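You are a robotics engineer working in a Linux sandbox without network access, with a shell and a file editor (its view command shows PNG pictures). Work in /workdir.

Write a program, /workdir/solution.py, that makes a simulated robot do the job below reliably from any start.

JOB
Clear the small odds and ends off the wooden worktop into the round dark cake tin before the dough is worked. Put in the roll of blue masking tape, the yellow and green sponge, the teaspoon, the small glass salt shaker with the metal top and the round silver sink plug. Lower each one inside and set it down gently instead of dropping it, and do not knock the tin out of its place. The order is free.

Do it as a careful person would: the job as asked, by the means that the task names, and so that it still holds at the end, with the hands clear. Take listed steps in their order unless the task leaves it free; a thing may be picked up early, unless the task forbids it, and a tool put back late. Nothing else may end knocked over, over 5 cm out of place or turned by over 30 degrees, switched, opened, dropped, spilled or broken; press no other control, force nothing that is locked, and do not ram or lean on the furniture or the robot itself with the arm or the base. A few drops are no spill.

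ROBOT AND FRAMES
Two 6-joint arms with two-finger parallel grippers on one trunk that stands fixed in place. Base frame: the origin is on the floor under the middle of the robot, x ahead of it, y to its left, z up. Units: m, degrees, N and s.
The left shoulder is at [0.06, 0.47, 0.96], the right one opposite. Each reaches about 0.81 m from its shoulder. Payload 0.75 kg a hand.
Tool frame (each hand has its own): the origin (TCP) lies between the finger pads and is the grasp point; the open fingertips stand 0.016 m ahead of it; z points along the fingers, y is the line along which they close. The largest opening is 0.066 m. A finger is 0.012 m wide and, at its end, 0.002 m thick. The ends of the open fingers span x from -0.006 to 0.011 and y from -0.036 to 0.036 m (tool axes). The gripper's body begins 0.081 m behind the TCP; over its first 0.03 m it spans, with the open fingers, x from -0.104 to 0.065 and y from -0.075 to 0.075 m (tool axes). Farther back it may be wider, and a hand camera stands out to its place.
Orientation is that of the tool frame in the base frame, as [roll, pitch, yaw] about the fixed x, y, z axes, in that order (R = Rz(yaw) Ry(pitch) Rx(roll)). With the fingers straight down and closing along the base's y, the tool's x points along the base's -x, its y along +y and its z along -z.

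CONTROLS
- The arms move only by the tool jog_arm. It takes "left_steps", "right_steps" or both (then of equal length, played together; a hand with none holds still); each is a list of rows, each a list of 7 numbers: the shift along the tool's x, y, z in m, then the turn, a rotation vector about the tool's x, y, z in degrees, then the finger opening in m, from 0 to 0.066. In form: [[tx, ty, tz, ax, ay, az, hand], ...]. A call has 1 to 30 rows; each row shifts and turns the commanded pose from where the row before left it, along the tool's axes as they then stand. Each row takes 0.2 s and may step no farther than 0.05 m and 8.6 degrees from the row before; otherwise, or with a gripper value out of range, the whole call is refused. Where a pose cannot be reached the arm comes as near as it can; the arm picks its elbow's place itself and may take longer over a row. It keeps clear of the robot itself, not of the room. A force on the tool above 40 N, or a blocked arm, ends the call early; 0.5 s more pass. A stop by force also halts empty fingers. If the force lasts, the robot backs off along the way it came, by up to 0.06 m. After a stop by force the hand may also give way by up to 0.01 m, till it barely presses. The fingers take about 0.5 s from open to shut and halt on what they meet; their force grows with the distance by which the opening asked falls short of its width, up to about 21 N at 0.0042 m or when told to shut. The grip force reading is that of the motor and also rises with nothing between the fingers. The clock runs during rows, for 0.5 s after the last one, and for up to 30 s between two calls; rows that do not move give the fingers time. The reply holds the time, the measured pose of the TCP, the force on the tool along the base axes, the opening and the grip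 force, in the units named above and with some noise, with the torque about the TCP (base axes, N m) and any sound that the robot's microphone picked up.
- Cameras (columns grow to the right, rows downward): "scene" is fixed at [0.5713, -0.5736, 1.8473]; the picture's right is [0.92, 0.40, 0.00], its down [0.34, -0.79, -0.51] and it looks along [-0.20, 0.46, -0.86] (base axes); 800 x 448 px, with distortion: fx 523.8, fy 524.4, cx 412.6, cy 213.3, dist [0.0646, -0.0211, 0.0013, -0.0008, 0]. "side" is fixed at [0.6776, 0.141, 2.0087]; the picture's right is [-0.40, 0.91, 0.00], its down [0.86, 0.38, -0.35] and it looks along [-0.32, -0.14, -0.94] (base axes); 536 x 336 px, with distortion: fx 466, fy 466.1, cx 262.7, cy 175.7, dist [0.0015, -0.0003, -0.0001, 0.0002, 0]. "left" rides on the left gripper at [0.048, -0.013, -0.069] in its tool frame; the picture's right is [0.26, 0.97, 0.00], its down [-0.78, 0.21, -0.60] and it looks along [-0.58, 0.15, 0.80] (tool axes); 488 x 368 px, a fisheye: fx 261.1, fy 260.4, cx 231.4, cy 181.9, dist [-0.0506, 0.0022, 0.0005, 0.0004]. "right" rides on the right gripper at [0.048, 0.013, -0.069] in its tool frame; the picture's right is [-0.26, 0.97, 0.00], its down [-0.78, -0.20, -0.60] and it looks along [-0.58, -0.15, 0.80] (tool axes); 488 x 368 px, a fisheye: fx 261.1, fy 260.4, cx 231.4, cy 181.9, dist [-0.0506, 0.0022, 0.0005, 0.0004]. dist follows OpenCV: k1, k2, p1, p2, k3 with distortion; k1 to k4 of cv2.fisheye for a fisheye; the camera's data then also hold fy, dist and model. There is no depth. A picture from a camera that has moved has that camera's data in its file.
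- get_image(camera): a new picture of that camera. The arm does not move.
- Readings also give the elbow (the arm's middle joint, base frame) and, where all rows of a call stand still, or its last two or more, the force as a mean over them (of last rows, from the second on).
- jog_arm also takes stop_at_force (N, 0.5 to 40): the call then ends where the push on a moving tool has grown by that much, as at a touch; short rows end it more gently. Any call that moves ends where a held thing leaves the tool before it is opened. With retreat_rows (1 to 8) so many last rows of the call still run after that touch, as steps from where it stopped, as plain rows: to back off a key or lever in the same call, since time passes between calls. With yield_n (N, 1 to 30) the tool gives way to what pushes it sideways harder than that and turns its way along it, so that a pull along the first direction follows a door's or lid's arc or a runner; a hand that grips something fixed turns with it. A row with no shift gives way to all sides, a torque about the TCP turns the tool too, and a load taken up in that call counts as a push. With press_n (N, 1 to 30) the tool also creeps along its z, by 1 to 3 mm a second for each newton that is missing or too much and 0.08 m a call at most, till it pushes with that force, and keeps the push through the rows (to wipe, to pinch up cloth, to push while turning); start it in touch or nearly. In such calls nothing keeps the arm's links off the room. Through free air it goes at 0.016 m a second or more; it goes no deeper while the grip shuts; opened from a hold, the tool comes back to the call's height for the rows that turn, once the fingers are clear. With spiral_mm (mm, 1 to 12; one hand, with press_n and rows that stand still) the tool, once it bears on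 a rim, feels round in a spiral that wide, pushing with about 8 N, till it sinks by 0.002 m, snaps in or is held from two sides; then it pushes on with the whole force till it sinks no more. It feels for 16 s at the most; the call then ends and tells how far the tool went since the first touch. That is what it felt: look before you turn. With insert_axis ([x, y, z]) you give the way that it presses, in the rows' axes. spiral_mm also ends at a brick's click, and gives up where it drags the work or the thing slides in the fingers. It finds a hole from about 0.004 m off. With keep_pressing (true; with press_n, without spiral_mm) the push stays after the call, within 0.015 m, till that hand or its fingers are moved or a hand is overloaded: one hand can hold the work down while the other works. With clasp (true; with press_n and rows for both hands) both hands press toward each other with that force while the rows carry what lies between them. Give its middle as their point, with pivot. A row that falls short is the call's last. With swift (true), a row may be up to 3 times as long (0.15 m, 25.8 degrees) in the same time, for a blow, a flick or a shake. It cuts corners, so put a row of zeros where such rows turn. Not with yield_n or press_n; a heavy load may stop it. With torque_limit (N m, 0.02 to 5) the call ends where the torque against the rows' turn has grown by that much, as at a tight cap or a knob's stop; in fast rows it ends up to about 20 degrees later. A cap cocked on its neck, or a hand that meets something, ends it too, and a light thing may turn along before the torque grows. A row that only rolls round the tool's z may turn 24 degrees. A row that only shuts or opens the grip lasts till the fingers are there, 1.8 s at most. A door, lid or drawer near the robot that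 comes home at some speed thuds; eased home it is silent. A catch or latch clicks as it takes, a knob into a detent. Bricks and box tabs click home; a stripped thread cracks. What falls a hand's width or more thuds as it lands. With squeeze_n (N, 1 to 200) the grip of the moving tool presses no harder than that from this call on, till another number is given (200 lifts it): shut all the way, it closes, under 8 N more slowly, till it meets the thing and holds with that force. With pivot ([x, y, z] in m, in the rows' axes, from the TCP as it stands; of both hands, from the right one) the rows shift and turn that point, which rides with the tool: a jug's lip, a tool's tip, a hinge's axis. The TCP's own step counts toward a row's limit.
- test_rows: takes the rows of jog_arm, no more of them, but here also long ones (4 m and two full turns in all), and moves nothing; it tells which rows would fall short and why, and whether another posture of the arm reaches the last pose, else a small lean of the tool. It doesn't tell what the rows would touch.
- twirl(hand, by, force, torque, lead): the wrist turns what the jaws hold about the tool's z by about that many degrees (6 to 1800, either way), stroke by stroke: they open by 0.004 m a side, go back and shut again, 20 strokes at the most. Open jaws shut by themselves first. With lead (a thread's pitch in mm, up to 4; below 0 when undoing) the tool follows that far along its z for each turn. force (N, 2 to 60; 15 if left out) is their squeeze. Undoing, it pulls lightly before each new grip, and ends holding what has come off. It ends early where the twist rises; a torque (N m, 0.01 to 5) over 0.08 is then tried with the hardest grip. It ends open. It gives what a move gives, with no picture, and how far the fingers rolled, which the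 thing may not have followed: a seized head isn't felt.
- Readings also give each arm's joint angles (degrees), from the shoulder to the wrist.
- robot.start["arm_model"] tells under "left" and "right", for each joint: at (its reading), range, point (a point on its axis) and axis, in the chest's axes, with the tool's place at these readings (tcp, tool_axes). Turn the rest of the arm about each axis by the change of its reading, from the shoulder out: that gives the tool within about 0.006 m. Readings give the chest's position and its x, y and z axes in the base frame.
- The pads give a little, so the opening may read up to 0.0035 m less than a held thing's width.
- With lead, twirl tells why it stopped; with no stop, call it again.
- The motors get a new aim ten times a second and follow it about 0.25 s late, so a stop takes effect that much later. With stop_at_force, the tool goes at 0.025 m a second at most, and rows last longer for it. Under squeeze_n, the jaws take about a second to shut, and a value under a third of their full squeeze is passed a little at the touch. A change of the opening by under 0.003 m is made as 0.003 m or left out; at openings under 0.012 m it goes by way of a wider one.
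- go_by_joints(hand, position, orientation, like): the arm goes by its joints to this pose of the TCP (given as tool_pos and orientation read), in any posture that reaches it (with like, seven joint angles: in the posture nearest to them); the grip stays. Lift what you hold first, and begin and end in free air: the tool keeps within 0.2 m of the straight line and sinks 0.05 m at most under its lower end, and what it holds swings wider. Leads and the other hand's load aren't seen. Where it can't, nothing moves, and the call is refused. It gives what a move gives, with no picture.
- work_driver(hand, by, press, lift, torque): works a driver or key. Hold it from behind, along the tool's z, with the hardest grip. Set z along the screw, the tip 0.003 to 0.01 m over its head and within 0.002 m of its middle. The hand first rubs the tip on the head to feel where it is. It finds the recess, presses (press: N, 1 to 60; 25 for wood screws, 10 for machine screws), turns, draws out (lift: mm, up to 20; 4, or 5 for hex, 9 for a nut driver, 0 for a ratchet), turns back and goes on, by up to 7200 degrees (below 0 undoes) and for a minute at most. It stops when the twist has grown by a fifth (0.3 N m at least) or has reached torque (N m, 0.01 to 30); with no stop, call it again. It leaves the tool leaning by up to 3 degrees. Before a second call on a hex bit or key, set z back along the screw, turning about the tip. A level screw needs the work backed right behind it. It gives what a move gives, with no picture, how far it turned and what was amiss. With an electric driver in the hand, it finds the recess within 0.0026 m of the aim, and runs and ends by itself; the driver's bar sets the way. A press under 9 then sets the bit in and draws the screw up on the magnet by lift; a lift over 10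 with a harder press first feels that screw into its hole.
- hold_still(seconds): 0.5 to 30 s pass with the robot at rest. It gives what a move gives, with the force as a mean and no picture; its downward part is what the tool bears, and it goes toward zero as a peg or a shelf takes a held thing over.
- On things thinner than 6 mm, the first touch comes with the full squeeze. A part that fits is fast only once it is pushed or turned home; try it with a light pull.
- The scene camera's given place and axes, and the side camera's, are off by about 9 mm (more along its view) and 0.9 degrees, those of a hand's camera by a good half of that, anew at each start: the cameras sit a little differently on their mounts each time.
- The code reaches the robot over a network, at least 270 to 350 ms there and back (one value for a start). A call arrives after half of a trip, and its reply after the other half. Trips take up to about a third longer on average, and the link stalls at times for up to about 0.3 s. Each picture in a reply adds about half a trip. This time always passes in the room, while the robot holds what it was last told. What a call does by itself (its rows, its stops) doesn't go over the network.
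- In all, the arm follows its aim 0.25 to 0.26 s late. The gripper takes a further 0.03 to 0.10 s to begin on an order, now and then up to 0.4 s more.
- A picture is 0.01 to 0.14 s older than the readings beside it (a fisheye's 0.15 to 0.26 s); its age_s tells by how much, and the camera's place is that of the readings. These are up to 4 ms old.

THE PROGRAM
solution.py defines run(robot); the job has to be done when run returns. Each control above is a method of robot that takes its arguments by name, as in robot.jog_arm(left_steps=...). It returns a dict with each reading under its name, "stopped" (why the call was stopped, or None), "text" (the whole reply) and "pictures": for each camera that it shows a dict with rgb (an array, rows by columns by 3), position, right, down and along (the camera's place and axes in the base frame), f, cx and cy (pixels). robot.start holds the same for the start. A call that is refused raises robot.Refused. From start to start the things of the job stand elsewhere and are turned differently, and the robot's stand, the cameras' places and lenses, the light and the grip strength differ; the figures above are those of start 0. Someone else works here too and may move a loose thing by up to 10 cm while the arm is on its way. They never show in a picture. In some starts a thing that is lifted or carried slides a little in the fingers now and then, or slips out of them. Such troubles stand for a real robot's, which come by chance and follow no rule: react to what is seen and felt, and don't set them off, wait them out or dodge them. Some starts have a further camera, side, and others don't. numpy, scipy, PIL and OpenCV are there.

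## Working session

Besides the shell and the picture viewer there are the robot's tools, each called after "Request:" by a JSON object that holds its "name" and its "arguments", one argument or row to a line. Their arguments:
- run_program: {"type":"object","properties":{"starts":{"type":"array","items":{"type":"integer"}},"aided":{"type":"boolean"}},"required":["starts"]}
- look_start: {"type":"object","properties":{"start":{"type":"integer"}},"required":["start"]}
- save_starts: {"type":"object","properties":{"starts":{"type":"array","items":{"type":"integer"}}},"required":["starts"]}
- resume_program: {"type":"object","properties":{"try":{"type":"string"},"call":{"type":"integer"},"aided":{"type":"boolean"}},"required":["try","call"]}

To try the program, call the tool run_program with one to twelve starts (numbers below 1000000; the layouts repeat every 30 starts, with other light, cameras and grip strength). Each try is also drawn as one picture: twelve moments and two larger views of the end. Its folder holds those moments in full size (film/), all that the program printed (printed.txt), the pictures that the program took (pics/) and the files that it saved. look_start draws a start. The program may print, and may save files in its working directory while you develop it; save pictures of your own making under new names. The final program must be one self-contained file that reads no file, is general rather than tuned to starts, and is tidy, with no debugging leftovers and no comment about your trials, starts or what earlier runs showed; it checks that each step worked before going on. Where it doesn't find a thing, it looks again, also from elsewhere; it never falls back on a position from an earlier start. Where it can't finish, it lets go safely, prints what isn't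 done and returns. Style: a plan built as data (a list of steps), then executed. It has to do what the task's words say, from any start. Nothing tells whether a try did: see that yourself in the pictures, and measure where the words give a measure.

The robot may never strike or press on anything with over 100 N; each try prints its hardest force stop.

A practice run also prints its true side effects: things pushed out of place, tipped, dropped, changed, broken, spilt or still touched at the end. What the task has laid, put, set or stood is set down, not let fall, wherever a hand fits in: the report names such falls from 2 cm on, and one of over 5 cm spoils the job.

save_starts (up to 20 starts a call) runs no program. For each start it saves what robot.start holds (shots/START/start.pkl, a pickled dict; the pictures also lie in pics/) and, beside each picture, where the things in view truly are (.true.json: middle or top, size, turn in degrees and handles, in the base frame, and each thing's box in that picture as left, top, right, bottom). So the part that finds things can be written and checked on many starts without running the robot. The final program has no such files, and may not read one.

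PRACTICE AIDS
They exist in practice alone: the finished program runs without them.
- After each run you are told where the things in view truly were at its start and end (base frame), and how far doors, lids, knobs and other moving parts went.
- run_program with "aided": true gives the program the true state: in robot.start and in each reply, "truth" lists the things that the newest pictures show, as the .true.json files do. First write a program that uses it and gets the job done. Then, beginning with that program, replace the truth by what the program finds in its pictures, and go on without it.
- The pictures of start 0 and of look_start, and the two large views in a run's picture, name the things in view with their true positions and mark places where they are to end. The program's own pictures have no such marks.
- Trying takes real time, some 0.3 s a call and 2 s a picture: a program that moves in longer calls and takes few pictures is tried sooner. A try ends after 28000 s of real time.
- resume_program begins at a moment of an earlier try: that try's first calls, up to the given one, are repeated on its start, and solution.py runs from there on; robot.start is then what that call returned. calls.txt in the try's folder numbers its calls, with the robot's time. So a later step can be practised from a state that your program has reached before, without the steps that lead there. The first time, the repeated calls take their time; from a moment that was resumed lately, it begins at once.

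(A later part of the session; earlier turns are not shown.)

```bash
cd /workdir; ls; ls src dev; cat build.sh src/build.sh 2>/dev/null; wc -l src/*.py; cat src/a_shapes.py src/b_arm.py
```

```text
dev
pics
runs
shots
solution.py
src
start0
v
dev:
base.py
data.py
det.pkl
geo.py
kin.py
lay.py
lib.py
mot.py
plan.py
t1.py
t10.py
t11.py
t12.py
t13.py
t14.py
t15.py
t2.py
t3.py
t4.py
t5.py
t6.py
t7.py
t8.py
t9.py
triples.pkl
vis.py

src:
a_shapes.py
b_arm.py
build.sh
c_vision.py
d_hand.py
e_plan.py
f_job.py
z_debug.py
#!/bin/bash
cd /workdir/src
cat a_shapes.py b_arm.py c_vision.py d_hand.py e_plan.py f_job.py > ../dev/lib.py
if [ "$1" = final ]; then cp ../dev/lib.py ../solution.py; else cat ../dev/lib.py ${1:-z_debug.py} $2 > ../solution.py; fi
python -m py_compile ../solution.py; rm -rf ../__pycache__
  165 src/a_shapes.py
   67 src/b_arm.py
  203 src/c_vision.py
  143 src/d_hand.py
  132 src/e_plan.py
  308 src/f_job.py
   49 src/z_debug.py
 1067 total
"""Clear the tape, sponge, teaspoon, salt shaker and plug off the worktop into the cake tin.

The things are found by fitting their outlines to the pictures. A plan then gives each one its
place in the tin: plug, sponge and shaker on the floor, spoon and tape on the sponge. Each step
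picks one thing up under the eye of the hand camera and lowers it until it touches.

Lengths are in metres and angles in radians. A pose is [x, y, z, yaw] of the middle of a thing's foot.
"""

from dataclasses import dataclass

import cv2
import numpy as np
from scipy.spatial.transform import Rotation

TABLE = 0.90
TIN_FLOOR = 0.004
TIN_RIM = 0.075
UP = np.array([0.0, 0.0, 1.0])

TIN, MILL = "cake tin", "salt mill"
PLUG, SPONGE, SPOON, TAPE, SHAKER = "plug", "sponge", "teaspoon", "masking tape", "salt shaker"
ORDER = (PLUG, SPONGE, SPOON, TAPE, SHAKER)


class Setback(Exception):
    """A step did not go as planned."""


# ---------------------------------------------------------------- geometry

def turn(axis, angle):
    """Rotation matrices about one coordinate axis."""
    angle = np.asarray(angle, float)
    i, j = (axis + 1) % 3, (axis + 2) % 3
    matrix = np.zeros(angle.shape + (3, 3))
    matrix[..., axis, axis] = 1
    matrix[..., i, i] = matrix[..., j, j] = np.cos(angle)
    matrix[..., j, i] = np.sin(angle)
    matrix[..., i, j] = -np.sin(angle)
    return matrix


def spin(vector):
    return Rotation.from_rotvec(vector).as_matrix()


def placed(points, pose):
    """Points of a thing, moved to one pose or to each of several."""
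    return points @ turn(2, -pose[..., 3]) + pose[..., None, :3]


def apart(a, b):
    return float(np.hypot(a[0] - b[0], a[1] - b[1]))


def circle(radius, z, count=48):
    angle = (np.arange(count) + 0.5) * 2 * np.pi / count
    return np.c_[radius * np.cos(angle), radius * np.sin(angle), np.full(count, z)]


def rounded_box(half_x, half_y, radius, z):
    corners = circle(radius, z, 32)
    return corners + np.sign(corners) * [half_x - radius, half_y - radius, 0]


def mirrored(half):
    """A closed loop from one side of it, given in millimetres."""
    half = np.array(half) / 1000
    return np.vstack([half, half[-2:0:-1] * [1, -1, 1]])


def patch(corner, first, second, step=0.011):
    """Points that cover the parallelogram spanned from a corner by its two neighbours."""
    corner = np.array(corner)
    a, b = (np.linspace(0, end - corner, int(np.linalg.norm(end - corner) / step) + 2) for end in (first, second))
    return (corner + a[:, None] + b).reshape(-1, 3)


def clearance(points, solids):
    """Least distance of a cloud from upright rings and cylinders: (x, y, middle radius, half width, top)."""
    least = np.ones(points.shape[:-2])
    for x, y, middle, half, top in solids:
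        beside = np.abs(np.hypot(points[..., 0] - x, points[..., 1] - y) - middle) - half
        above = points[..., 2] - top
        distance = np.hypot(np.maximum(beside, 0), np.maximum(above, 0)) + np.minimum(np.maximum(beside, above), 0)
        least = np.minimum(least, distance.min(-1))
    return least


# ---------------------------------------------------------------- the things

@dataclass(frozen=True)
class Outline:
    """An edge of a colour: one loop, or the hull of several. With sign -1 the colour lies outside."""
    colour: str
    loops: tuple
    sign: int = 1


@dataclass(frozen=True)
class Shape:
    """How a thing looks and what room it takes. It looks the same after each period of yaw; 0 is round."""
    outlines: tuple
    solids: tuple
    period: float = 0.0
    least_score: float = 0.12
    least_quality: float = 0.45

    @property
    def height(self):
        return max(solid[4] for solid in self.solids)

    @property
    def skin(self):
        return np.vstack([circle(middle + half, z, 6 + int(300 * (middle + half))) + [x, y, 0]
                          for x, y, middle, half, top in self.solids for z in (0, top)])


@dataclass(frozen=True)
class Grip:
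    """Where the pads take a thing (x, y, z, yaw of the hand), how far from the fingertips, and how hard."""
    holds: tuple
    depth: float
    opening: float
    release: float
    widths: tuple
    squeeze: float = 200


SPOON_EDGE = mirrored([(58, 0, 8.2), (54, 6.8, 8), (45, 11, 7.4), (33, 14, 6.7), (22, 11.5, 9), (15, 5.3, 10.5),
                       (10, 1.8, 11.2), (0, 1.3, 11.9), (-7, 1.6, 12.3), (-22, 2.3, 11), (-32, 2.7, 5.6),
                       (-52, 3.4, 2.3), (-74, 4.2, 0.8), (-80, 3.4, 0.6), (-82, 0, 0.5)])

SHAPES = {
    TIN: Shape((Outline("dark", (circle(0.099, 0), circle(0.104, TIN_RIM))),), ((0, 0, 0.101, 0.003, TIN_RIM),)),
    MILL: Shape((Outline("brown", tuple(circle(0.027, z) for z in (0.005, 0.06, 0.11, 0.16))),),
                ((0, 0, 0, 0.028, 0.18),)),
    TAPE: Shape((Outline("blue", (circle(0.0555, 0), circle(0.0555, 0.025))),
                 Outline("blue", (circle(0.0415, 0.025),), -1)), ((0, 0, 0.047, 0.009, 0.025),)),
    SPONGE: Shape((Outline("green", tuple(rounded_box(0.0466, 0.0317, 0.008, z) for z in (0.024, 0.03))),),
                  tuple((x, y, 0, 0.016, 0.031) for x in (-0.031, 0, 0.031) for y in (-0.016, 0.016)), np.pi),
    PLUG: Shape((Outline("metal", (circle(0.0332, 0.005),)),), ((0, 0, 0, 0.034, 0.008), (0, 0, 0, 0.009, 0.027))),
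    SHAKER: Shape((Outline("metal", (circle(0.0154, 0.076),)),), ((0, 0, 0, 0.021, 0.088),)),
    SPOON: Shape((Outline("metal", (SPOON_EDGE,)),),
                 ((0.043, 0, 0, 0.015, 0.009), (0.028, 0, 0, 0.015, 0.011), (-0.005, 0, 0, 0.005, 0.014),
                  (-0.03, 0, 0, 0.005, 0.008), (-0.055, 0, 0, 0.005, 0.004), (-0.077, 0, 0, 0.005, 0.003)), 2 * np.pi),
}

GRIPS = {
    PLUG: Grip(((0, 0, 0.021, 0),), 0.006, 0.04, 0.032, (0.008, 0.024)),
    SPONGE: Grip(tuple((x, 0, 0.021, yaw) for x in (0, -0.013, 0.013) for yaw in (0, np.pi)),
                 0.01, 0.066, 0.066, (0.015, 0.064), 8),
    SPOON: Grip(((-0.012, 0, 0.0105, 0), (-0.012, 0, 0.0105, np.pi)), 0.007, 0.028, 0.018, (0.0005, 0.01)),
    TAPE: Grip(((0, 0.047, 0.016, 0), (0, -0.047, 0.016, 0)), 0.007, 0.04, 0.03, (0.011, 0.024)),
    SHAKER: Grip(((0, 0, 0.069, 0),), 0.012, 0.056, 0.048, (0.025, 0.044)),
}


def solids_of(poses):
    """The room that things take, from their poses by name."""
    return [(*placed(np.array([[x, y, 0]]), pose)[0, :2], middle, half, pose[2] + top)
            for name, pose in poses.items() for x, y, middle, half, top in SHAPES[name].solids]


# ---------------------------------------------------------------- arm and gripper

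SHOULDERS = {"left": np.array([0.06, 0.47, 0.96]), "right": np.array([0.06, -0.47, 0.96])}
UPPER_ARM, FOREARM, WRIST = 0.3059, 0.3, 0.1997
LEAST_BEND = np.radians(26)
WIDE_OPEN = 0.066
FINGERTIP = np.array([0.003, 0, 0.016])

HAND_BODY = np.vstack([
    patch((-0.022, -0.075, -0.078), (0.026, -0.075, -0.078), (-0.022, 0.075, -0.078)),
    patch((-0.022, -0.075, -0.11), (0.026, -0.075, -0.11), (-0.022, 0.075, -0.11), 0.03),
    patch((-0.04, -0.04, -0.085), (0.04, -0.04, -0.085), (-0.04, 0.04, -0.085), 0.02),
    patch((0.04, -0.028, -0.07), (0.065, -0.028, -0.081), (0.04, 0.028, -0.07)),
    patch((-0.04, -0.025, -0.1), (-0.095, -0.025, -0.092), (-0.04, 0.025, -0.1)),
    patch((-0.105, -0.025, -0.1), (-0.115, -0.025, -0.14), (-0.105, 0.025, -0.1), 0.02),
    *(circle(0.045, z, 10) for z in (-0.12, -0.16, -0.2, -0.24))])


def finger_points(opening):
    return FINGERTIP + np.array([[x * (0.005 + 0.25 * back), side * (opening / 2 + y * (0.002 + 0.33 * back)), -back]
                                 for side in (-1, 1) for back in np.linspace(0, 0.08, 9)
                                 for x, y in ((-1, 0), (1, 0), (-1, 1), (0, 1), (1, 1))])


def hand_points(opening):
    return np.vstack([finger_points(opening), HAND_BODY])


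def attitude(yaw, lean):
    """Fingers down, closing along a level line, and tipped about that line toward the yaw."""
    return turn(2, yaw) @ turn(1, np.pi - np.asarray(lean))


def joints_for(side, position, rotation, least_bend=0.0):
    """Swing, lift, elbow bend, forearm roll, wrist pitch and wrist roll for a tool pose."""
    wrist = position - WRIST * rotation[..., 2] - SHOULDERS[side]
    distance = np.linalg.norm(wrist, axis=-1)
    swing = np.arctan2(wrist[..., 1], wrist[..., 0])
    cosine = (distance ** 2 - UPPER_ARM ** 2 - FOREARM ** 2) / (2 * UPPER_ARM * FOREARM)
    bend = np.maximum(np.arccos(np.clip(cosine, -1, 1)), least_bend)
    lift = np.arcsin(wrist[..., 2] / distance) + np.arctan2(FOREARM * np.sin(bend), UPPER_ARM + FOREARM * np.cos(bend))
    rest = turn(1, lift - bend) @ turn(2, -swing) @ rotation @ turn(1, -np.pi / 2)
    return np.stack([swing, lift, bend, np.arctan2(rest[..., 1, 0], -rest[..., 2, 0]),
                     np.arccos(np.clip(rest[..., 0, 0], -1, 1)), np.arctan2(rest[..., 0, 1], rest[..., 0, 2])], -1)


def tool_at(side, joints):
    swing, lift, bend, roll, pitch, twist = np.moveaxis(joints, -1, 0)
    upper = turn(2, swing) @ turn(1, -lift)
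    fore = upper @ turn(1, bend)
    tool = fore @ turn(0, roll) @ turn(1, pitch) @ turn(0, twist) @ turn(1, np.pi / 2)
    return SHOULDERS[side] + UPPER_ARM * upper[..., 0] + FOREARM * fore[..., 0] + WRIST * tool[..., 2], tool


def joint_room(joints):
    """Degrees by which a posture stays inside the range in which the arm moves freely."""
    _, _, bend, roll, pitch, twist = np.moveaxis(np.degrees(joints), -1, 0)
    return np.min([bend - 30, 120 - np.abs(roll), pitch - 15, 119 - pitch, 166 - np.abs(twist)], axis=0)


def joint_play(joints):
    """How far each joint sags from its command, and how far friction lets it trail."""
    level = np.cos(joints[1] - joints[2])
    load = 0.55 * np.cos(joints[1]) + 0.45 * level
    return np.radians([0, 1.8 * load, -0.45 * level, 0, 0, 0]), np.radians([0.17, 0.3 + 1.15 * load, 0.42, 0.15, 0.22, 0.18])
```

```bash
cd /workdir; cat src/c_vision.py src/d_hand.py
```

```text
# ---------------------------------------------------------------- vision

WORKSPACE = ((0.12, 0.72), (-0.72, 0.72))
MAP_STEP = 0.002
FINGERS = tuple(
    Outline("finger", tuple(np.array([[x, side * (WIDE_OPEN / 2 + y), z] for x in span for y in (0, thickness)])
                            for span, thickness, z in (((-0.002, 0.0078), 0.0012, 0.0165),
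                                                       ((-0.008, 0.0159), 0.0102, -0.0155))))
    for side in (-1, 1))


class View:
    """A picture with its camera. The camera may truly be tilted a little about the pivot."""

    def __init__(self, picture, origin=None, axes=None, pivot=None):
        self.picture = picture
        self.origin = np.array(picture["position"]) if origin is None else origin
        self.axes = np.array([picture[key] for key in ("right", "down", "along")]) if axes is None else axes
        self.pivot = self.origin if pivot is None else pivot
        rows, columns = np.indices(picture["rgb"].shape[:2])
        lens = 1.03 * picture["f"] if picture["model"] == "fisheye" else np.inf
        self.hidden = (np.hypot(columns - picture["cx"], rows - picture["cy"]) > lens).astype(np.uint8)
        self.maps = {}

    def project(self, points, tilt=(0, 0, 0)):
        picture, k = self.picture, self.picture["dist"]
        x, y, z = np.moveaxis(((points - self.pivot) @ spin(tilt) + self.pivot - self.origin) @ self.axes.T, -1, 0)
        if picture["model"] == "fisheye":
            radius = np.hypot(x, y) + 1e-9
            angle = np.arctan2(radius, z)
            scale = angle * np.polyval([*k[::-1], 1], angle ** 2) / radius
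            x, y = x * scale, y * scale
        else:
            x, y = x / z, y / z
            square = x * x + y * y
            scale = np.polyval([k[4], k[1], k[0], 1], square) + 2 * (k[2] * y + k[3] * x)
            x, y = x * scale + k[3] * square, y * scale + k[2] * square
        return np.stack([x * picture["f"] + picture["cx"], y * picture["fy"] + picture["cy"]], -1)

    def hide(self, points):
        """Leave out what a convex body covers."""
        hull = cv2.convexHull(np.round(self.project(points)).astype(np.int32))
        cv2.fillConvexPoly(self.hidden, hull, 1)
        cv2.polylines(self.hidden, [hull], True, 1, 4)
        self.maps.clear()

    def evidence(self, colour):
        """How much each pixel has a colour, from 0 to 1, judged against the wood; NaN where hidden."""
        if colour not in self.maps:
            red, green, blue = cv2.split(cv2.GaussianBlur(self.picture["rgb"].astype(np.float32), (0, 0), 0.7))
            warmth = (red - blue) / (red + blue + 20)
            wood = (warmth > 0.15) & (red > 80)
            wood_warmth, wood_red = (np.median(warmth[wood]), np.median(red[wood])) if wood.any() else (0.3, 170)
            other = np.maximum(red, blue)
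            value = {
                "blue": lambda: (-warmth - 0.05) / 0.2,
                "green": lambda: (green - other) / (green + other + 20) / 0.12,
                "metal": lambda: (wood_warmth - warmth - 0.05) / 0.2,
                "dark": lambda: np.log(0.8 * wood_red / (red + 5)) / 0.8,
                "brown": lambda: np.minimum((warmth - wood_warmth + 0.35 * np.log(wood_red / (red + 5))) / 0.2,
                                            (warmth - wood_warmth + 0.1) / 0.1),
                "finger": lambda: 1.2 - red / 150,
            }[colour]()
            self.maps[colour] = np.where(self.hidden, np.nan, np.clip(value, 0, 1)).astype(np.float32)
        return self.maps[colour]

    def sample(self, colour, pixels):
        return cv2.remap(self.evidence(colour), pixels.astype(np.float32), None, cv2.INTER_LINEAR, borderValue=np.nan)


@dataclass
class Sighting:
    """A fitted pose, the camera's tilt that goes with it, and the share of the outline that was met."""
    pose: np.ndarray
    tilt: np.ndarray
    quality: float
    score: float = 0.0


def pixels_of(view, points, state):
    return view.project(placed(points, state), state[4:])


def trace(view, outline, state, count=64):
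    """Evenly spread points of an outline as the camera sees it, with outward normals in the picture."""
    points = np.vstack(outline.loops)
    pixels = pixels_of(view, points, state)
    if len(outline.loops) == 1:
        order = np.arange(len(points))[::-1]
    else:
        order = cv2.convexHull(pixels.astype(np.float32), returnPoints=False)[:, 0]
    order = np.r_[order, order[0]]
    run = np.r_[0, np.cumsum(np.linalg.norm(np.diff(pixels[order], axis=0), axis=1))]
    along = (np.arange(count) + 0.5) / count * run[-1] + np.array([[-1], [0], [1]])
    before, middle, after = np.stack([np.interp(along % run[-1], run, axis) for axis in points[order].T], -1)
    tangent = pixels_of(view, after, state) - pixels_of(view, before, state)
    return middle, tangent[:, ::-1] * [1, -1] / (np.linalg.norm(tangent, axis=1, keepdims=True) + 1e-9)


def match_edges(view, outline, state, reach):
    """Look for the colour's edge across the outline, up to so many pixels to either side."""
    points, normals = trace(view, outline, state)
    pixels = pixels_of(view, points, state)
    offsets = np.arange(-reach - 2, reach + 2.1, 0.5)
    profile = outline.sign * view.sample(outline.colour, pixels[:, None] + offsets[:, None] * normals[:, None])
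    drop = np.lib.stride_tricks.sliding_window_view(profile, 9, axis=1) @ np.array([1, 1, 1, 1, 0, -1, -1, -1, -1]) / 4
    offsets = offsets[4:-4]
    seen = np.isfinite(drop[:, len(offsets) // 2])
    drop = np.nan_to_num(drop)
    best = np.argmax(drop * (1 - 0.3 * (offsets / reach) ** 2), axis=1)[:, None]
    peak = np.take_along_axis(drop, best, 1)
    weight = np.maximum(drop - 0.6 * peak, 0) * (np.abs(offsets - offsets[best]) <= 2) + 1e-9 * (offsets == 0)
    edge = (pixels * normals).sum(1) + weight @ offsets / weight.sum(1)
    return view, points, normals, edge, np.clip((peak[:, 0] - 0.15) / 0.3, 0, 1), seen


def fit(views, outlines, prior, spread, start=None, reaches=(10, 7, 5, 3, 3)):
    """Fit a pose and the camera's tilt (seven numbers) to the edges in the views."""
    state = np.array(prior if start is None else start, float)
    stiffness = np.maximum(spread, 1e-6) ** -2.0
    for reach in reaches:
        matches = [match_edges(view, outline, state, reach) for view in views for outline in outlines]
        misses = [np.concatenate([(pixels_of(view, points, state + nudge) * normals).sum(1) - edge
                                  for view, points, normals, edge, _, _ in matches])
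                  for nudge in 1e-4 * np.eye(8, 7, -1)]
        miss, slope = misses[0], (np.array(misses[1:]) - misses[0]).T / 1e-4
        strength, seen = (np.concatenate([match[i] for match in matches]) for i in (4, 5))
        step = np.zeros(7)
        for scale in (reach, reach / 2, reach / 3, reach / 3):
            weight = 2 * strength / reach ** 2 / (1 + ((miss + slope @ step) / scale) ** 2) ** 2
            step = np.linalg.solve(slope.T * weight @ slope + np.diag(stiffness),
                                   stiffness * (prior - state) - slope.T @ (weight * miss))
        state += step
    met = (strength * (np.abs(miss + slope @ step) < 1.5)).reshape(len(views), -1).sum(1)
    in_sight = np.maximum(seen.reshape(len(views), -1).sum(1), 0.6 * len(seen) / len(views))
    return Sighting(state[:4], state[4:], float((met / in_sight).min()))


def contrast_map(view, outline, points, tilt):
    """How a colour stands out from its surroundings on a plane. Broad patches of it are background."""
    pixels = view.project(points, tilt)
    value = view.sample(outline.colour, pixels)
    seen, value = np.isfinite(value), np.nan_to_num(value)
    if outline.colour == "metal":
        width = int((np.ptp(outline.loops[0][:, 1]) + 0.02) / MAP_STEP) | 1
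        broad = cv2.morphologyEx(((value > 0.25) | ~seen).astype(np.uint8), cv2.MORPH_OPEN,
                                 cv2.getStructuringElement(cv2.MORPH_ELLIPSE, (width, width)))
        coloured = (view.sample("blue", pixels) > 0.6) | (view.sample("green", pixels) > 0.6)
        seen &= cv2.dilate(broad | cv2.medianBlur(coloured.astype(np.uint8), 3), np.ones((5, 5))) == 0
    seen = seen.astype(np.float32)
    surround = cv2.GaussianBlur(value * seen, (0, 0), 5) / (cv2.GaussianBlur(seen, (0, 0), 5) + 1e-6)
    return outline.sign * (value - surround) * seen


def search(view, shape, region, level, tilt, count=3):
    """The best places for a shape that stands at a level, by correlation on maps of its loops' planes."""
    xs, ys = (np.arange(low - 0.1, high + 0.1, MAP_STEP) for low, high in region)
    grid = np.stack([*np.meshgrid(xs, ys, indexing="ij"), np.zeros((len(xs), len(ys)))], -1)
    layers = [(loop, contrast_map(view, outline, grid + (level + loop[:, 2].mean()) * UP, tilt))
              for outline in shape.outlines for loop in outline.loops]
    yaws = np.arange(0, shape.period or 0.1, np.radians(7.5))
    scores = np.zeros((len(yaws), len(xs), len(ys)), np.float32)
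    for score, yaw in zip(scores, yaws):
        for loop, contrast in layers:
            corners = (loop @ turn(2, -yaw))[:, 1::-1] / MAP_STEP
            half = int(np.abs(corners).max()) + 12
            fine = cv2.fillPoly(np.zeros((8 * half + 4,) * 2, np.float32), [np.round(4 * (corners + half) + 1.5).astype(np.int32)], 1)
            mask = cv2.resize(fine, None, fx=0.25, fy=0.25, interpolation=cv2.INTER_AREA)
            ideal = (mask * (mask - cv2.GaussianBlur(mask, (0, 0), 5))).sum()
            score += cv2.filter2D(contrast, -1, mask / ideal / len(layers), borderType=cv2.BORDER_CONSTANT)
    best, turned = scores.max(0), scores.argmax(0)
    margin = round(0.1 / MAP_STEP)
    peaks = (best == cv2.dilate(best, np.ones((15, 15)))) & np.pad(np.ones(np.subtract(best.shape, 2 * margin), bool), margin)
    ranked = sorted(zip(*np.nonzero(peaks)), key=lambda cell: -best[cell])[:count]
    return [(float(best[i, j]), np.array([xs[i], ys[j], level, yaws[turned[i, j]]])) for i, j in ranked]


def find(view, name, region, tilt, doubt, level=TABLE):
    """The best sighting of a thing within a region, or None. Doubt is how unsure the camera's tilt is."""
    shape = SHAPES[name]
    spread = np.array([0.01, 0.01, 0.004, 0.15 * bool(shape.period), doubt, doubt, doubt / 2])
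    sightings = []
    for score, pose in search(view, shape, region, level, tilt):
        if score > shape.least_score:
            sightings.append(fit([view], shape.outlines, np.r_[pose, tilt], spread, reaches=(9, 6, 4, 3, 3)))
            sightings[-1].score = score * sightings[-1].quality
    return max((s for s in sightings if s.quality > shape.least_quality), key=lambda s: s.score, default=None)


def around(pose, distance):
    return [(middle - distance, middle + distance) for middle in pose[:2]]


def calibrate(picture, origin, axes):
    """The hand camera's true place and axes in the tool frame, from the outline of the open fingers."""
    view = View(picture, origin, axes)
    spread = np.array([0.005, 0.005, 0.006, 0, 0.01, 0.01, 0.01])
    found = max((fit([view], FINGERS, np.zeros(7), spread, [x, y, z, 0, 0, 0, 0], (16, 12, 8, 5, 3, 3, 3))
                 for x in (-0.005, 0.005) for y in (-0.004, 0.004) for z in (-0.006, 0.006)),
                key=lambda sighting: sighting.quality)
    return origin - found.pose[:3], axes @ spin(found.tilt).T, found.quality


# ---------------------------------------------------------------- moving a hand

def paced(side, path, speed):
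    """Resample a joint path into rows that start and end softly; speed is in metres a row."""
    positions, _ = tool_at(side, path)
    cost = np.maximum(np.linalg.norm(np.diff(positions, axis=0), axis=1) / speed,
                      np.abs(np.diff(path, axis=0)).max(1) / 0.13)
    run = np.r_[0, np.cumsum(cost + 1e-9)]
    count = int(1.3 * run[-1]) + 1
    share = np.arange(1, count + 1) / count
    share -= 0.6 * np.sin(2 * np.pi * share) / (2 * np.pi)
    return np.stack([np.interp(share * run[-1], run, joint) for joint in path.T], -1)


def straight(side, start, end):
    """The joint path of a straight line between two tool poses."""
    share = np.linspace(0, 1, 16)[:, None]
    swing = Rotation.from_matrix(start[1].T @ end[1]).as_rotvec()
    return joints_for(side, start[0] + share * (end[0] - start[0]), start[1] @ spin(share * swing), LEAST_BEND)


class Hand:
    """One arm with its gripper and camera. Poses asked of it are true ones: its known tilt is taken out."""

    def __init__(self, robot, side):
        self.robot, self.side = robot, side
        self.read(robot.start)
        self.aim = self.joints + joint_play(self.joints)[0]
        self.opening = WIDE_OPEN
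        self.tilt = np.zeros(3)
        self.load = None
        self.brightest = None
        self.mount = None
        self.calibrations = 0

    def read(self, reply):
        self.position = np.array(reply[f"{self.side}_tool_pos"])
        self.rotation = Rotation.from_euler("xyz", reply[f"{self.side}_orientation"], degrees=True).as_matrix()
        self.joints = joints_for(self.side, self.position, self.rotation)
        self.width = reply[f"{self.side}_gripper_width"]
        self.stopped = reply["stopped"]

    @property
    def pose(self):
        return self.position, spin(self.tilt) @ self.rotation

    def send(self, rows, **options):
        for first in range(0, len(rows), 30):
            steps = np.array(rows[first:first + 30], float).tolist()
            self.read(self.robot.jog_arm(**{f"{self.side}_steps": steps}, **options))
            if self.stopped:
                break

    def follow(self, path, **options):
        """Lead the joints through a path, commanding ahead by their sag and friction."""
        rows, joints, aim = [], self.joints, self.aim
        position, rotation = tool_at(self.side, aim)
        for goal in path:
            sag, friction = joint_play(goal)
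            lead = np.clip(aim - joints - sag + friction * (goal - joints) / np.radians(0.03), -friction, friction)
            joints, aim = goal, goal + sag + lead
            next_position, next_rotation = tool_at(self.side, aim)
            shift = rotation.T @ (next_position - position)
            swing = Rotation.from_matrix(rotation.T @ next_rotation).as_rotvec()
            count = int(max(np.linalg.norm(shift) / 0.049, np.linalg.norm(swing) / 0.148)) + 1
            rows += [[*spin(-swing * i / count) @ shift / count, *np.degrees(swing / count), self.opening]
                     for i in range(count)]
            position, rotation = next_position, next_rotation
        self.send(rows + [[0] * 6 + [self.opening]], **options)
        self.aim = aim + self.joints - joints

    def run_path(self, path, tolerance):
        self.follow(path)
        short = np.linalg.norm(tool_at(self.side, path[-1])[0] - self.position)
        if self.stopped or short > tolerance:
            raise Setback(f"the {self.side} hand ended {short * 1000:.0f} mm short ({self.stopped or 'held up'})")

    def move(self, position, rotation=None, speed=0.015, tolerance=0.02):
        """Go in a straight line."""
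        rotation = self.rotation if rotation is None else spin(-self.tilt) @ rotation
        path = straight(self.side, (self.position, self.rotation), (position, rotation))
        self.run_path(paced(self.side, path, speed), tolerance)

    def settle(self, position, rotation, within):
        """Go in a straight line and take out what is left of the error."""
        for _ in range(3):
            self.move(position, rotation)
            if np.linalg.norm(self.position - position) < within:
                break

    def room(self, positions, rotations, solids):
        """Clearance of the hand and its load from the things and the worktop at true poses."""
        cloud = hand_points(max(self.opening, self.width))
        if self.load is not None:
            cloud = np.vstack([cloud, self.load])
        points = positions[..., None, :] + cloud @ np.swapaxes(rotations, -1, -2)
        return np.minimum(clearance(points, solids), points[..., 2].min(-1) - TABLE)

    def travel(self, position, rotation, solids, margin):
        """Go to a pose by the lowest way that keeps a margin: straight up, across by the joints, straight down."""
        start, end = (self.position, self.rotation), (position, spin(-self.tilt) @ rotation)
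        for height in np.arange(min(start[0][2], position[2]), 1.25, 0.01):
            tops = [(np.r_[at[:2], max(at[2], height)], turned) for at, turned in (start, end)]
            across = np.linspace(*(joints_for(self.side, *top, LEAST_BEND) for top in tops), 40)
            across[:, 4] = np.minimum(across[:, 4], np.radians(122))
            positions, rotations = tool_at(self.side, across)
            if self.room(positions, spin(self.tilt) @ rotations, solids).min() >= margin:
                legs = (straight(self.side, start, tops[0]), across, straight(self.side, tops[1], end))
                speed = 0.035 if self.load is None else 0.025
                return self.run_path(np.vstack([paced(self.side, leg, speed) for leg in legs]), 0.03)
        raise Setback(f"no clear way for the {self.side} hand")

    def lower(self, goal, expected):
        """Sink toward a point until something is touched. Friction feels like a touch, so an unlikely one is retried."""
        for _ in range(8):
            height = self.position[2]
            path = straight(self.side, (self.position, self.rotation), (goal, self.rotation))
            self.follow(paced(self.side, path, 0.004), stop_at_force=3)
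            if not self.stopped or self.position[2] < expected + 0.002 or height - self.position[2] < 0.001:
                break
        return bool(self.stopped)

    def set_opening(self, opening, step=WIDE_OPEN, **options):
        """Move the fingers, gently if the step is small."""
        widths = np.linspace(self.width, opening, int(abs(opening - self.width) / step) + 2)[1:]
        self.opening = opening
        self.send([[0] * 6 + [width] for width in np.clip([*widths, opening], 0, WIDE_OPEN)], **options)

    def look(self):
        """A view from the hand's camera, with the fingers and the load left out."""
        picture = self.robot.get_image(camera=self.side)["pictures"][self.side]
        if self.mount is None or (self.width > WIDE_OPEN - 0.001 and self.calibrations < 4):
            self.brightest = picture["rgb"] if self.brightest is None else np.maximum(self.brightest, picture["rgb"])
            nominal = View(picture)
            *self.mount, quality = calibrate({**picture, "rgb": self.brightest},
                                             self.rotation.T @ (nominal.origin - self.position), nominal.axes @ self.rotation)
            self.calibrations += quality > 0.5
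        view = View(picture, self.position + self.rotation @ self.mount[0], self.mount[1] @ self.rotation.T, self.position)
        for body in [*np.split(finger_points(self.width), 2), *([] if self.load is None else [self.load])]:
            view.hide(self.position + body @ self.rotation.T)
        return view
```

```bash
cd /workdir; cat src/e_plan.py; cat src/z_debug.py
```

```text
# ---------------------------------------------------------------- planning

LEANS = np.radians(np.arange(-45, 46, 5))
ALL_YAWS = np.radians(np.arange(0, 360, 15))
ENOUGH_ROOM = 0.016
REGRASP_COST = 0.007


@dataclass(frozen=True)
class Step:
    """Put a thing at a spot, given from the foot of what it is to rest on, at one of some yaws."""
    name: str
    support: str
    spot: np.ndarray
    yaws: np.ndarray


@dataclass(frozen=True)
class Move:
    """One way to take a thing from a pose to another with one grip."""
    name: str
    side: str
    hold: tuple
    lean: float
    source: np.ndarray
    goal: np.ndarray
    room: float
    score: float


def grasp_pose(name, pose, hold, lean):
    rotation = attitude(pose[..., 3] + hold[3], lean)
    pads = placed(np.array([hold[:3]]), pose)[..., 0, :]
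    return pads - rotation @ (FINGERTIP - GRIPS[name].depth * UP), rotation


def way_in(rotation):
    """The line, one metre high, by which a grasp is neared: upright, or along the fingers to keep the thing in sight."""
    along = rotation[..., 2] / rotation[..., 2:, 2]
    return np.where(rotation[..., 2:, 0] < 0, along, UP)


def turned_to(pose, yaws):
    return np.c_[np.tile(pose[:3], (len(yaws), 1)), yaws]


def grasp_rooms(side, name, poses, solids, picking, holds=None, leans=LEANS):
    """Clearance of the hand (-1 out of reach) and its wrist roll, for each hold, lean and pose of a thing."""
    grip = GRIPS[name]
    grasps = [grasp_pose(name, poses, hold, leans[:, None]) for hold in holds or grip.holds]
    position, rotation = (np.array(part) for part in zip(*grasps))
    rise = 0.04 * way_in(rotation) if picking else (TABLE + TIN_RIM + 0.015 - poses[0, 2]) * UP
    joints = joints_for(side, position, rotation)
    free = (joint_room(joints) > 0) & (joint_room(joints_for(side, position + rise, rotation)) > -3)
    points = position[free][:, None] + hand_points(grip.opening if picking else grip.release) @ np.swapaxes(rotation[free], 1, 2)
    room = np.full(free.shape, -1.0)
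    room[free] = np.minimum(clearance(points, solids), points[:, -len(HAND_BODY):, 2].min(1) - TABLE - 0.005)
    if picking:
        tall = [solid for solid in solids if solid[4] > TABLE + 0.05]
        room[free] = np.minimum(room[free], clearance(points + rise[free][:, None], tall))
    return room, joints[..., 5]


def sources_of(name, pose):
    return pose[None] if SHAPES[name].period else turned_to(pose, ALL_YAWS)


def best_move(name, side, sources, goals, picks, puts):
    """The move with most room at both ends, little lean, a good view and little turning of the wrist."""
    pick, put = np.minimum(picks[0], 2 * ENOUGH_ROOM)[..., None], np.minimum(puts[0], 2 * ENOUGH_ROOM)[..., None, :]
    room = np.minimum(pick, put)
    score = (np.minimum(room, ENOUGH_ROOM) + 0.05 * (pick + put)
             - 0.008 * (LEANS[:, None, None] + 0.15) ** 2
             - 0.0005 * np.abs(picks[1][..., None] - puts[1][..., None, :]))
    best = np.unravel_index(np.argmax(score), score.shape)
    return Move(name, side, GRIPS[name].holds[best[0]], LEANS[best[1]], sources[best[2]], goals[best[3]], room[best], score[best])


def choose_move(name, source, goals, solids, goal_solids):
    sources = sources_of(name, source)
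    return max((best_move(name, side, sources, goals, grasp_rooms(side, name, sources, solids, True),
                          grasp_rooms(side, name, goals, goal_solids, False)) for side in SHOULDERS),
               key=lambda move: move.score)


def arrangement(heading, hand, sponge_yaw):
    """The steps for one way of packing the tin: turned to a heading, and mirrored if hand is -1."""
    def spot(x, y, z):
        return turn(2, heading) @ [x, hand * y, z]

    lengthwise = abs(np.cos(sponge_yaw))
    sponge, shaker = spot(-0.022 - 0.011 * lengthwise, 0, TIN_FLOOR), spot(0.048, -0.046, TIN_FLOOR)
    top = SHAPES[SPONGE].height
    spoon = spot(0.003, 0, top)
    fits = clearance(placed(SHAPES[SPOON].skin, turned_to(sponge + spoon, ALL_YAWS)),
                     solids_of({TIN: np.zeros(4), SHAKER: np.r_[shaker, 0]})) > 0.009
    return [Step(PLUG, TIN, spot(0.05, 0.024 + 0.008 * lengthwise, TIN_FLOOR), ALL_YAWS),
            Step(SPONGE, TIN, sponge, heading + hand * sponge_yaw + np.array([0, np.pi])),
            Step(SPOON, SPONGE, spoon, ALL_YAWS[fits]),
            Step(TAPE, SPONGE, spot(-0.006 * (1 - lengthwise), 0, top + 0.006), ALL_YAWS),
            Step(SHAKER, TIN, shaker, ALL_YAWS)]


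def make_plan(poses):
    """The steps of the arrangement that leaves the hands most room."""
    remaining, picks, tall = dict(poses), {}, {}
    for name in ORDER:
        source = remaining.pop(name, None)
        tall[name] = [solid for solid in solids_of(remaining) if solid[4] > TABLE + 0.05]
        for side in SHOULDERS:
            picks[name, side] = -1 if source is None else grasp_rooms(
                side, name, sources_of(name, source), solids_of(remaining), True)[0].max(2)
    known = {}

    def merit(steps):
        spots, rooms = {TIN: poses[TIN][:3]}, []
        for step in steps:
            spots[step.name] = spots[step.support] + step.spot
            goals = turned_to(spots[step.name], step.yaws)
            key = step.name, goals.round(4).tobytes()
            if key not in known:
                puts = {side: np.minimum(grasp_rooms(side, step.name, goals, tall[step.name], False)[0].max(2), ENOUGH_ROOM)
                        - 0.008 * (LEANS + 0.15) ** 2 for side in SHOULDERS}
                known[key] = max(np.maximum(np.minimum(put, picks[step.name, side]), put - REGRASP_COST).max()
                                 for side, put in puts.items())
            rooms.append(known[key])
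        return min(rooms) + 0.5 * np.mean(rooms)

    return max((arrangement(heading, hand, sponge_yaw) for heading in ALL_YAWS[::2] for hand in (1, -1)
                for sponge_yaw in ALL_YAWS[:12:3]), key=merit)




import pickle as _pk, time as _tm, traceback as _tb
_LOG = []
class _Spy:
    def __init__(s, r): s.r = r; s.start = r.start; s.Refused = r.Refused; s.truth = {}; s.t = 0; s.see(r.start)
    def see(s, rep):
        for t in rep.get("truth") or []: s.truth[t["name"]] = t
        s.t = rep.get("time", s.t)
    def jog_arm(s, **k):
        rep = s.r.jog_arm(**k); s.see(rep); h = "left" if "left_steps" in k else "right"
        o = {a: b for a, b in k.items() if not a.endswith("steps")}
        _LOG.append(("jog", k, {a: b for a, b in rep.items() if a != "pictures"}))
        extra = [l for l in rep["text"].split("\n") if any(w in l for w in ("sound", "heard", "short", "reach"))]
        if _VERBOSE or rep["stopped"] or extra:
            print(f"      [{s.t:.0f}s {h[0]} {len(k[h + '_steps'])}r {o or ''} {rep[h + '_tool_pos']} w{rep[h + '_gripper_width'] * 1e3:.1f} g{rep[h + '_gripper_force']} F{rep[h + '_ft_force']} {rep['stopped'] or ''} {extra or ''}]")
        return rep
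    def get_image(s, **k):
        rep = s.r.get_image(**k); s.see(rep); return rep
    def __getattr__(s, n): return getattr(s.r, n)
_VERBOSE = True
def _err(job, name):
    t = job.robot.truth.get(name)
    if t is None or name not in job.poses: return "-"
    p = job.poses[name].copy()
    if name == SPOON: p[:2] -= 0.012 * np.array([np.cos(p[3]), np.sin(p[3])])
    return f"{name[-6:]} {((p[:2] - t['centre'][:2]) * 1e3).round().astype(int)} z{(p[2] - TABLE) * 1e3:.1f}"
def _wrap(cls, n, after):
    f = getattr(cls, n)
    def g(self, *a, **k):
        r = f(self, *a, **k); after(self, r, *a); return r
    setattr(cls, n, g)
_wrap(Job, "survey", lambda j, r: print("   survey", " | ".join(_err(j, n) for n in SHAPES), {n[-4:]: p.round(3).tolist() for n, p in j.poses.items()} if not j.robot.truth else ""))
_wrap(Job, "sight", lambda j, r, h, n: print("   sight", _err(j, n), np.degrees(h.tilt).round(1), f"q{_Q[0]:.2f}"))
_wrap(Job, "refine", lambda j, r, h, n, v: print("   refine", r, _err(j, n), np.degrees(h.tilt).round(1), f"q{_Q[0]:.2f}"))
_wrap(Job, "check_neighbours", lambda j, r, v, h, n: print("   nb", " | ".join(_err(j, o) for o in (TIN, MILL, SHAKER) if o in j.poses and apart(j.poses[o], j.poses[n]) < 0.25)))
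def _keep(h, v): _LOG.append(("look", h.side, v.picture, v.origin, v.axes, v.pivot, h.rotation, h.width, h.load, h.tilt, dict(h.robot.truth), {n: p.copy() for n, p in _JOB[0].poses.items()}, set(_JOB[0].packed)))
_wrap(Hand, "look", _keep)
_Q, _JOB, _fit, _find = [0], [None], fit, find
def fit(*a, **k):
    r = _fit(*a, **k); _Q[0] = r.quality; return r
def find(*a, **k):
    r = _find(*a, **k); _Q[0] = r.quality if r else 0; return r
def run(robot):
    t0 = _tm.process_time(); _JOB[0] = Job(_Spy(robot))
    try: _JOB[0].run()
    except Exception: print(_tb.format_exc())
    finally:
        print("cpu", round(_tm.process_time() - t0), "robot", _JOB[0].robot.t); _pk.dump(_LOG, open("log.pkl", "wb"))
```

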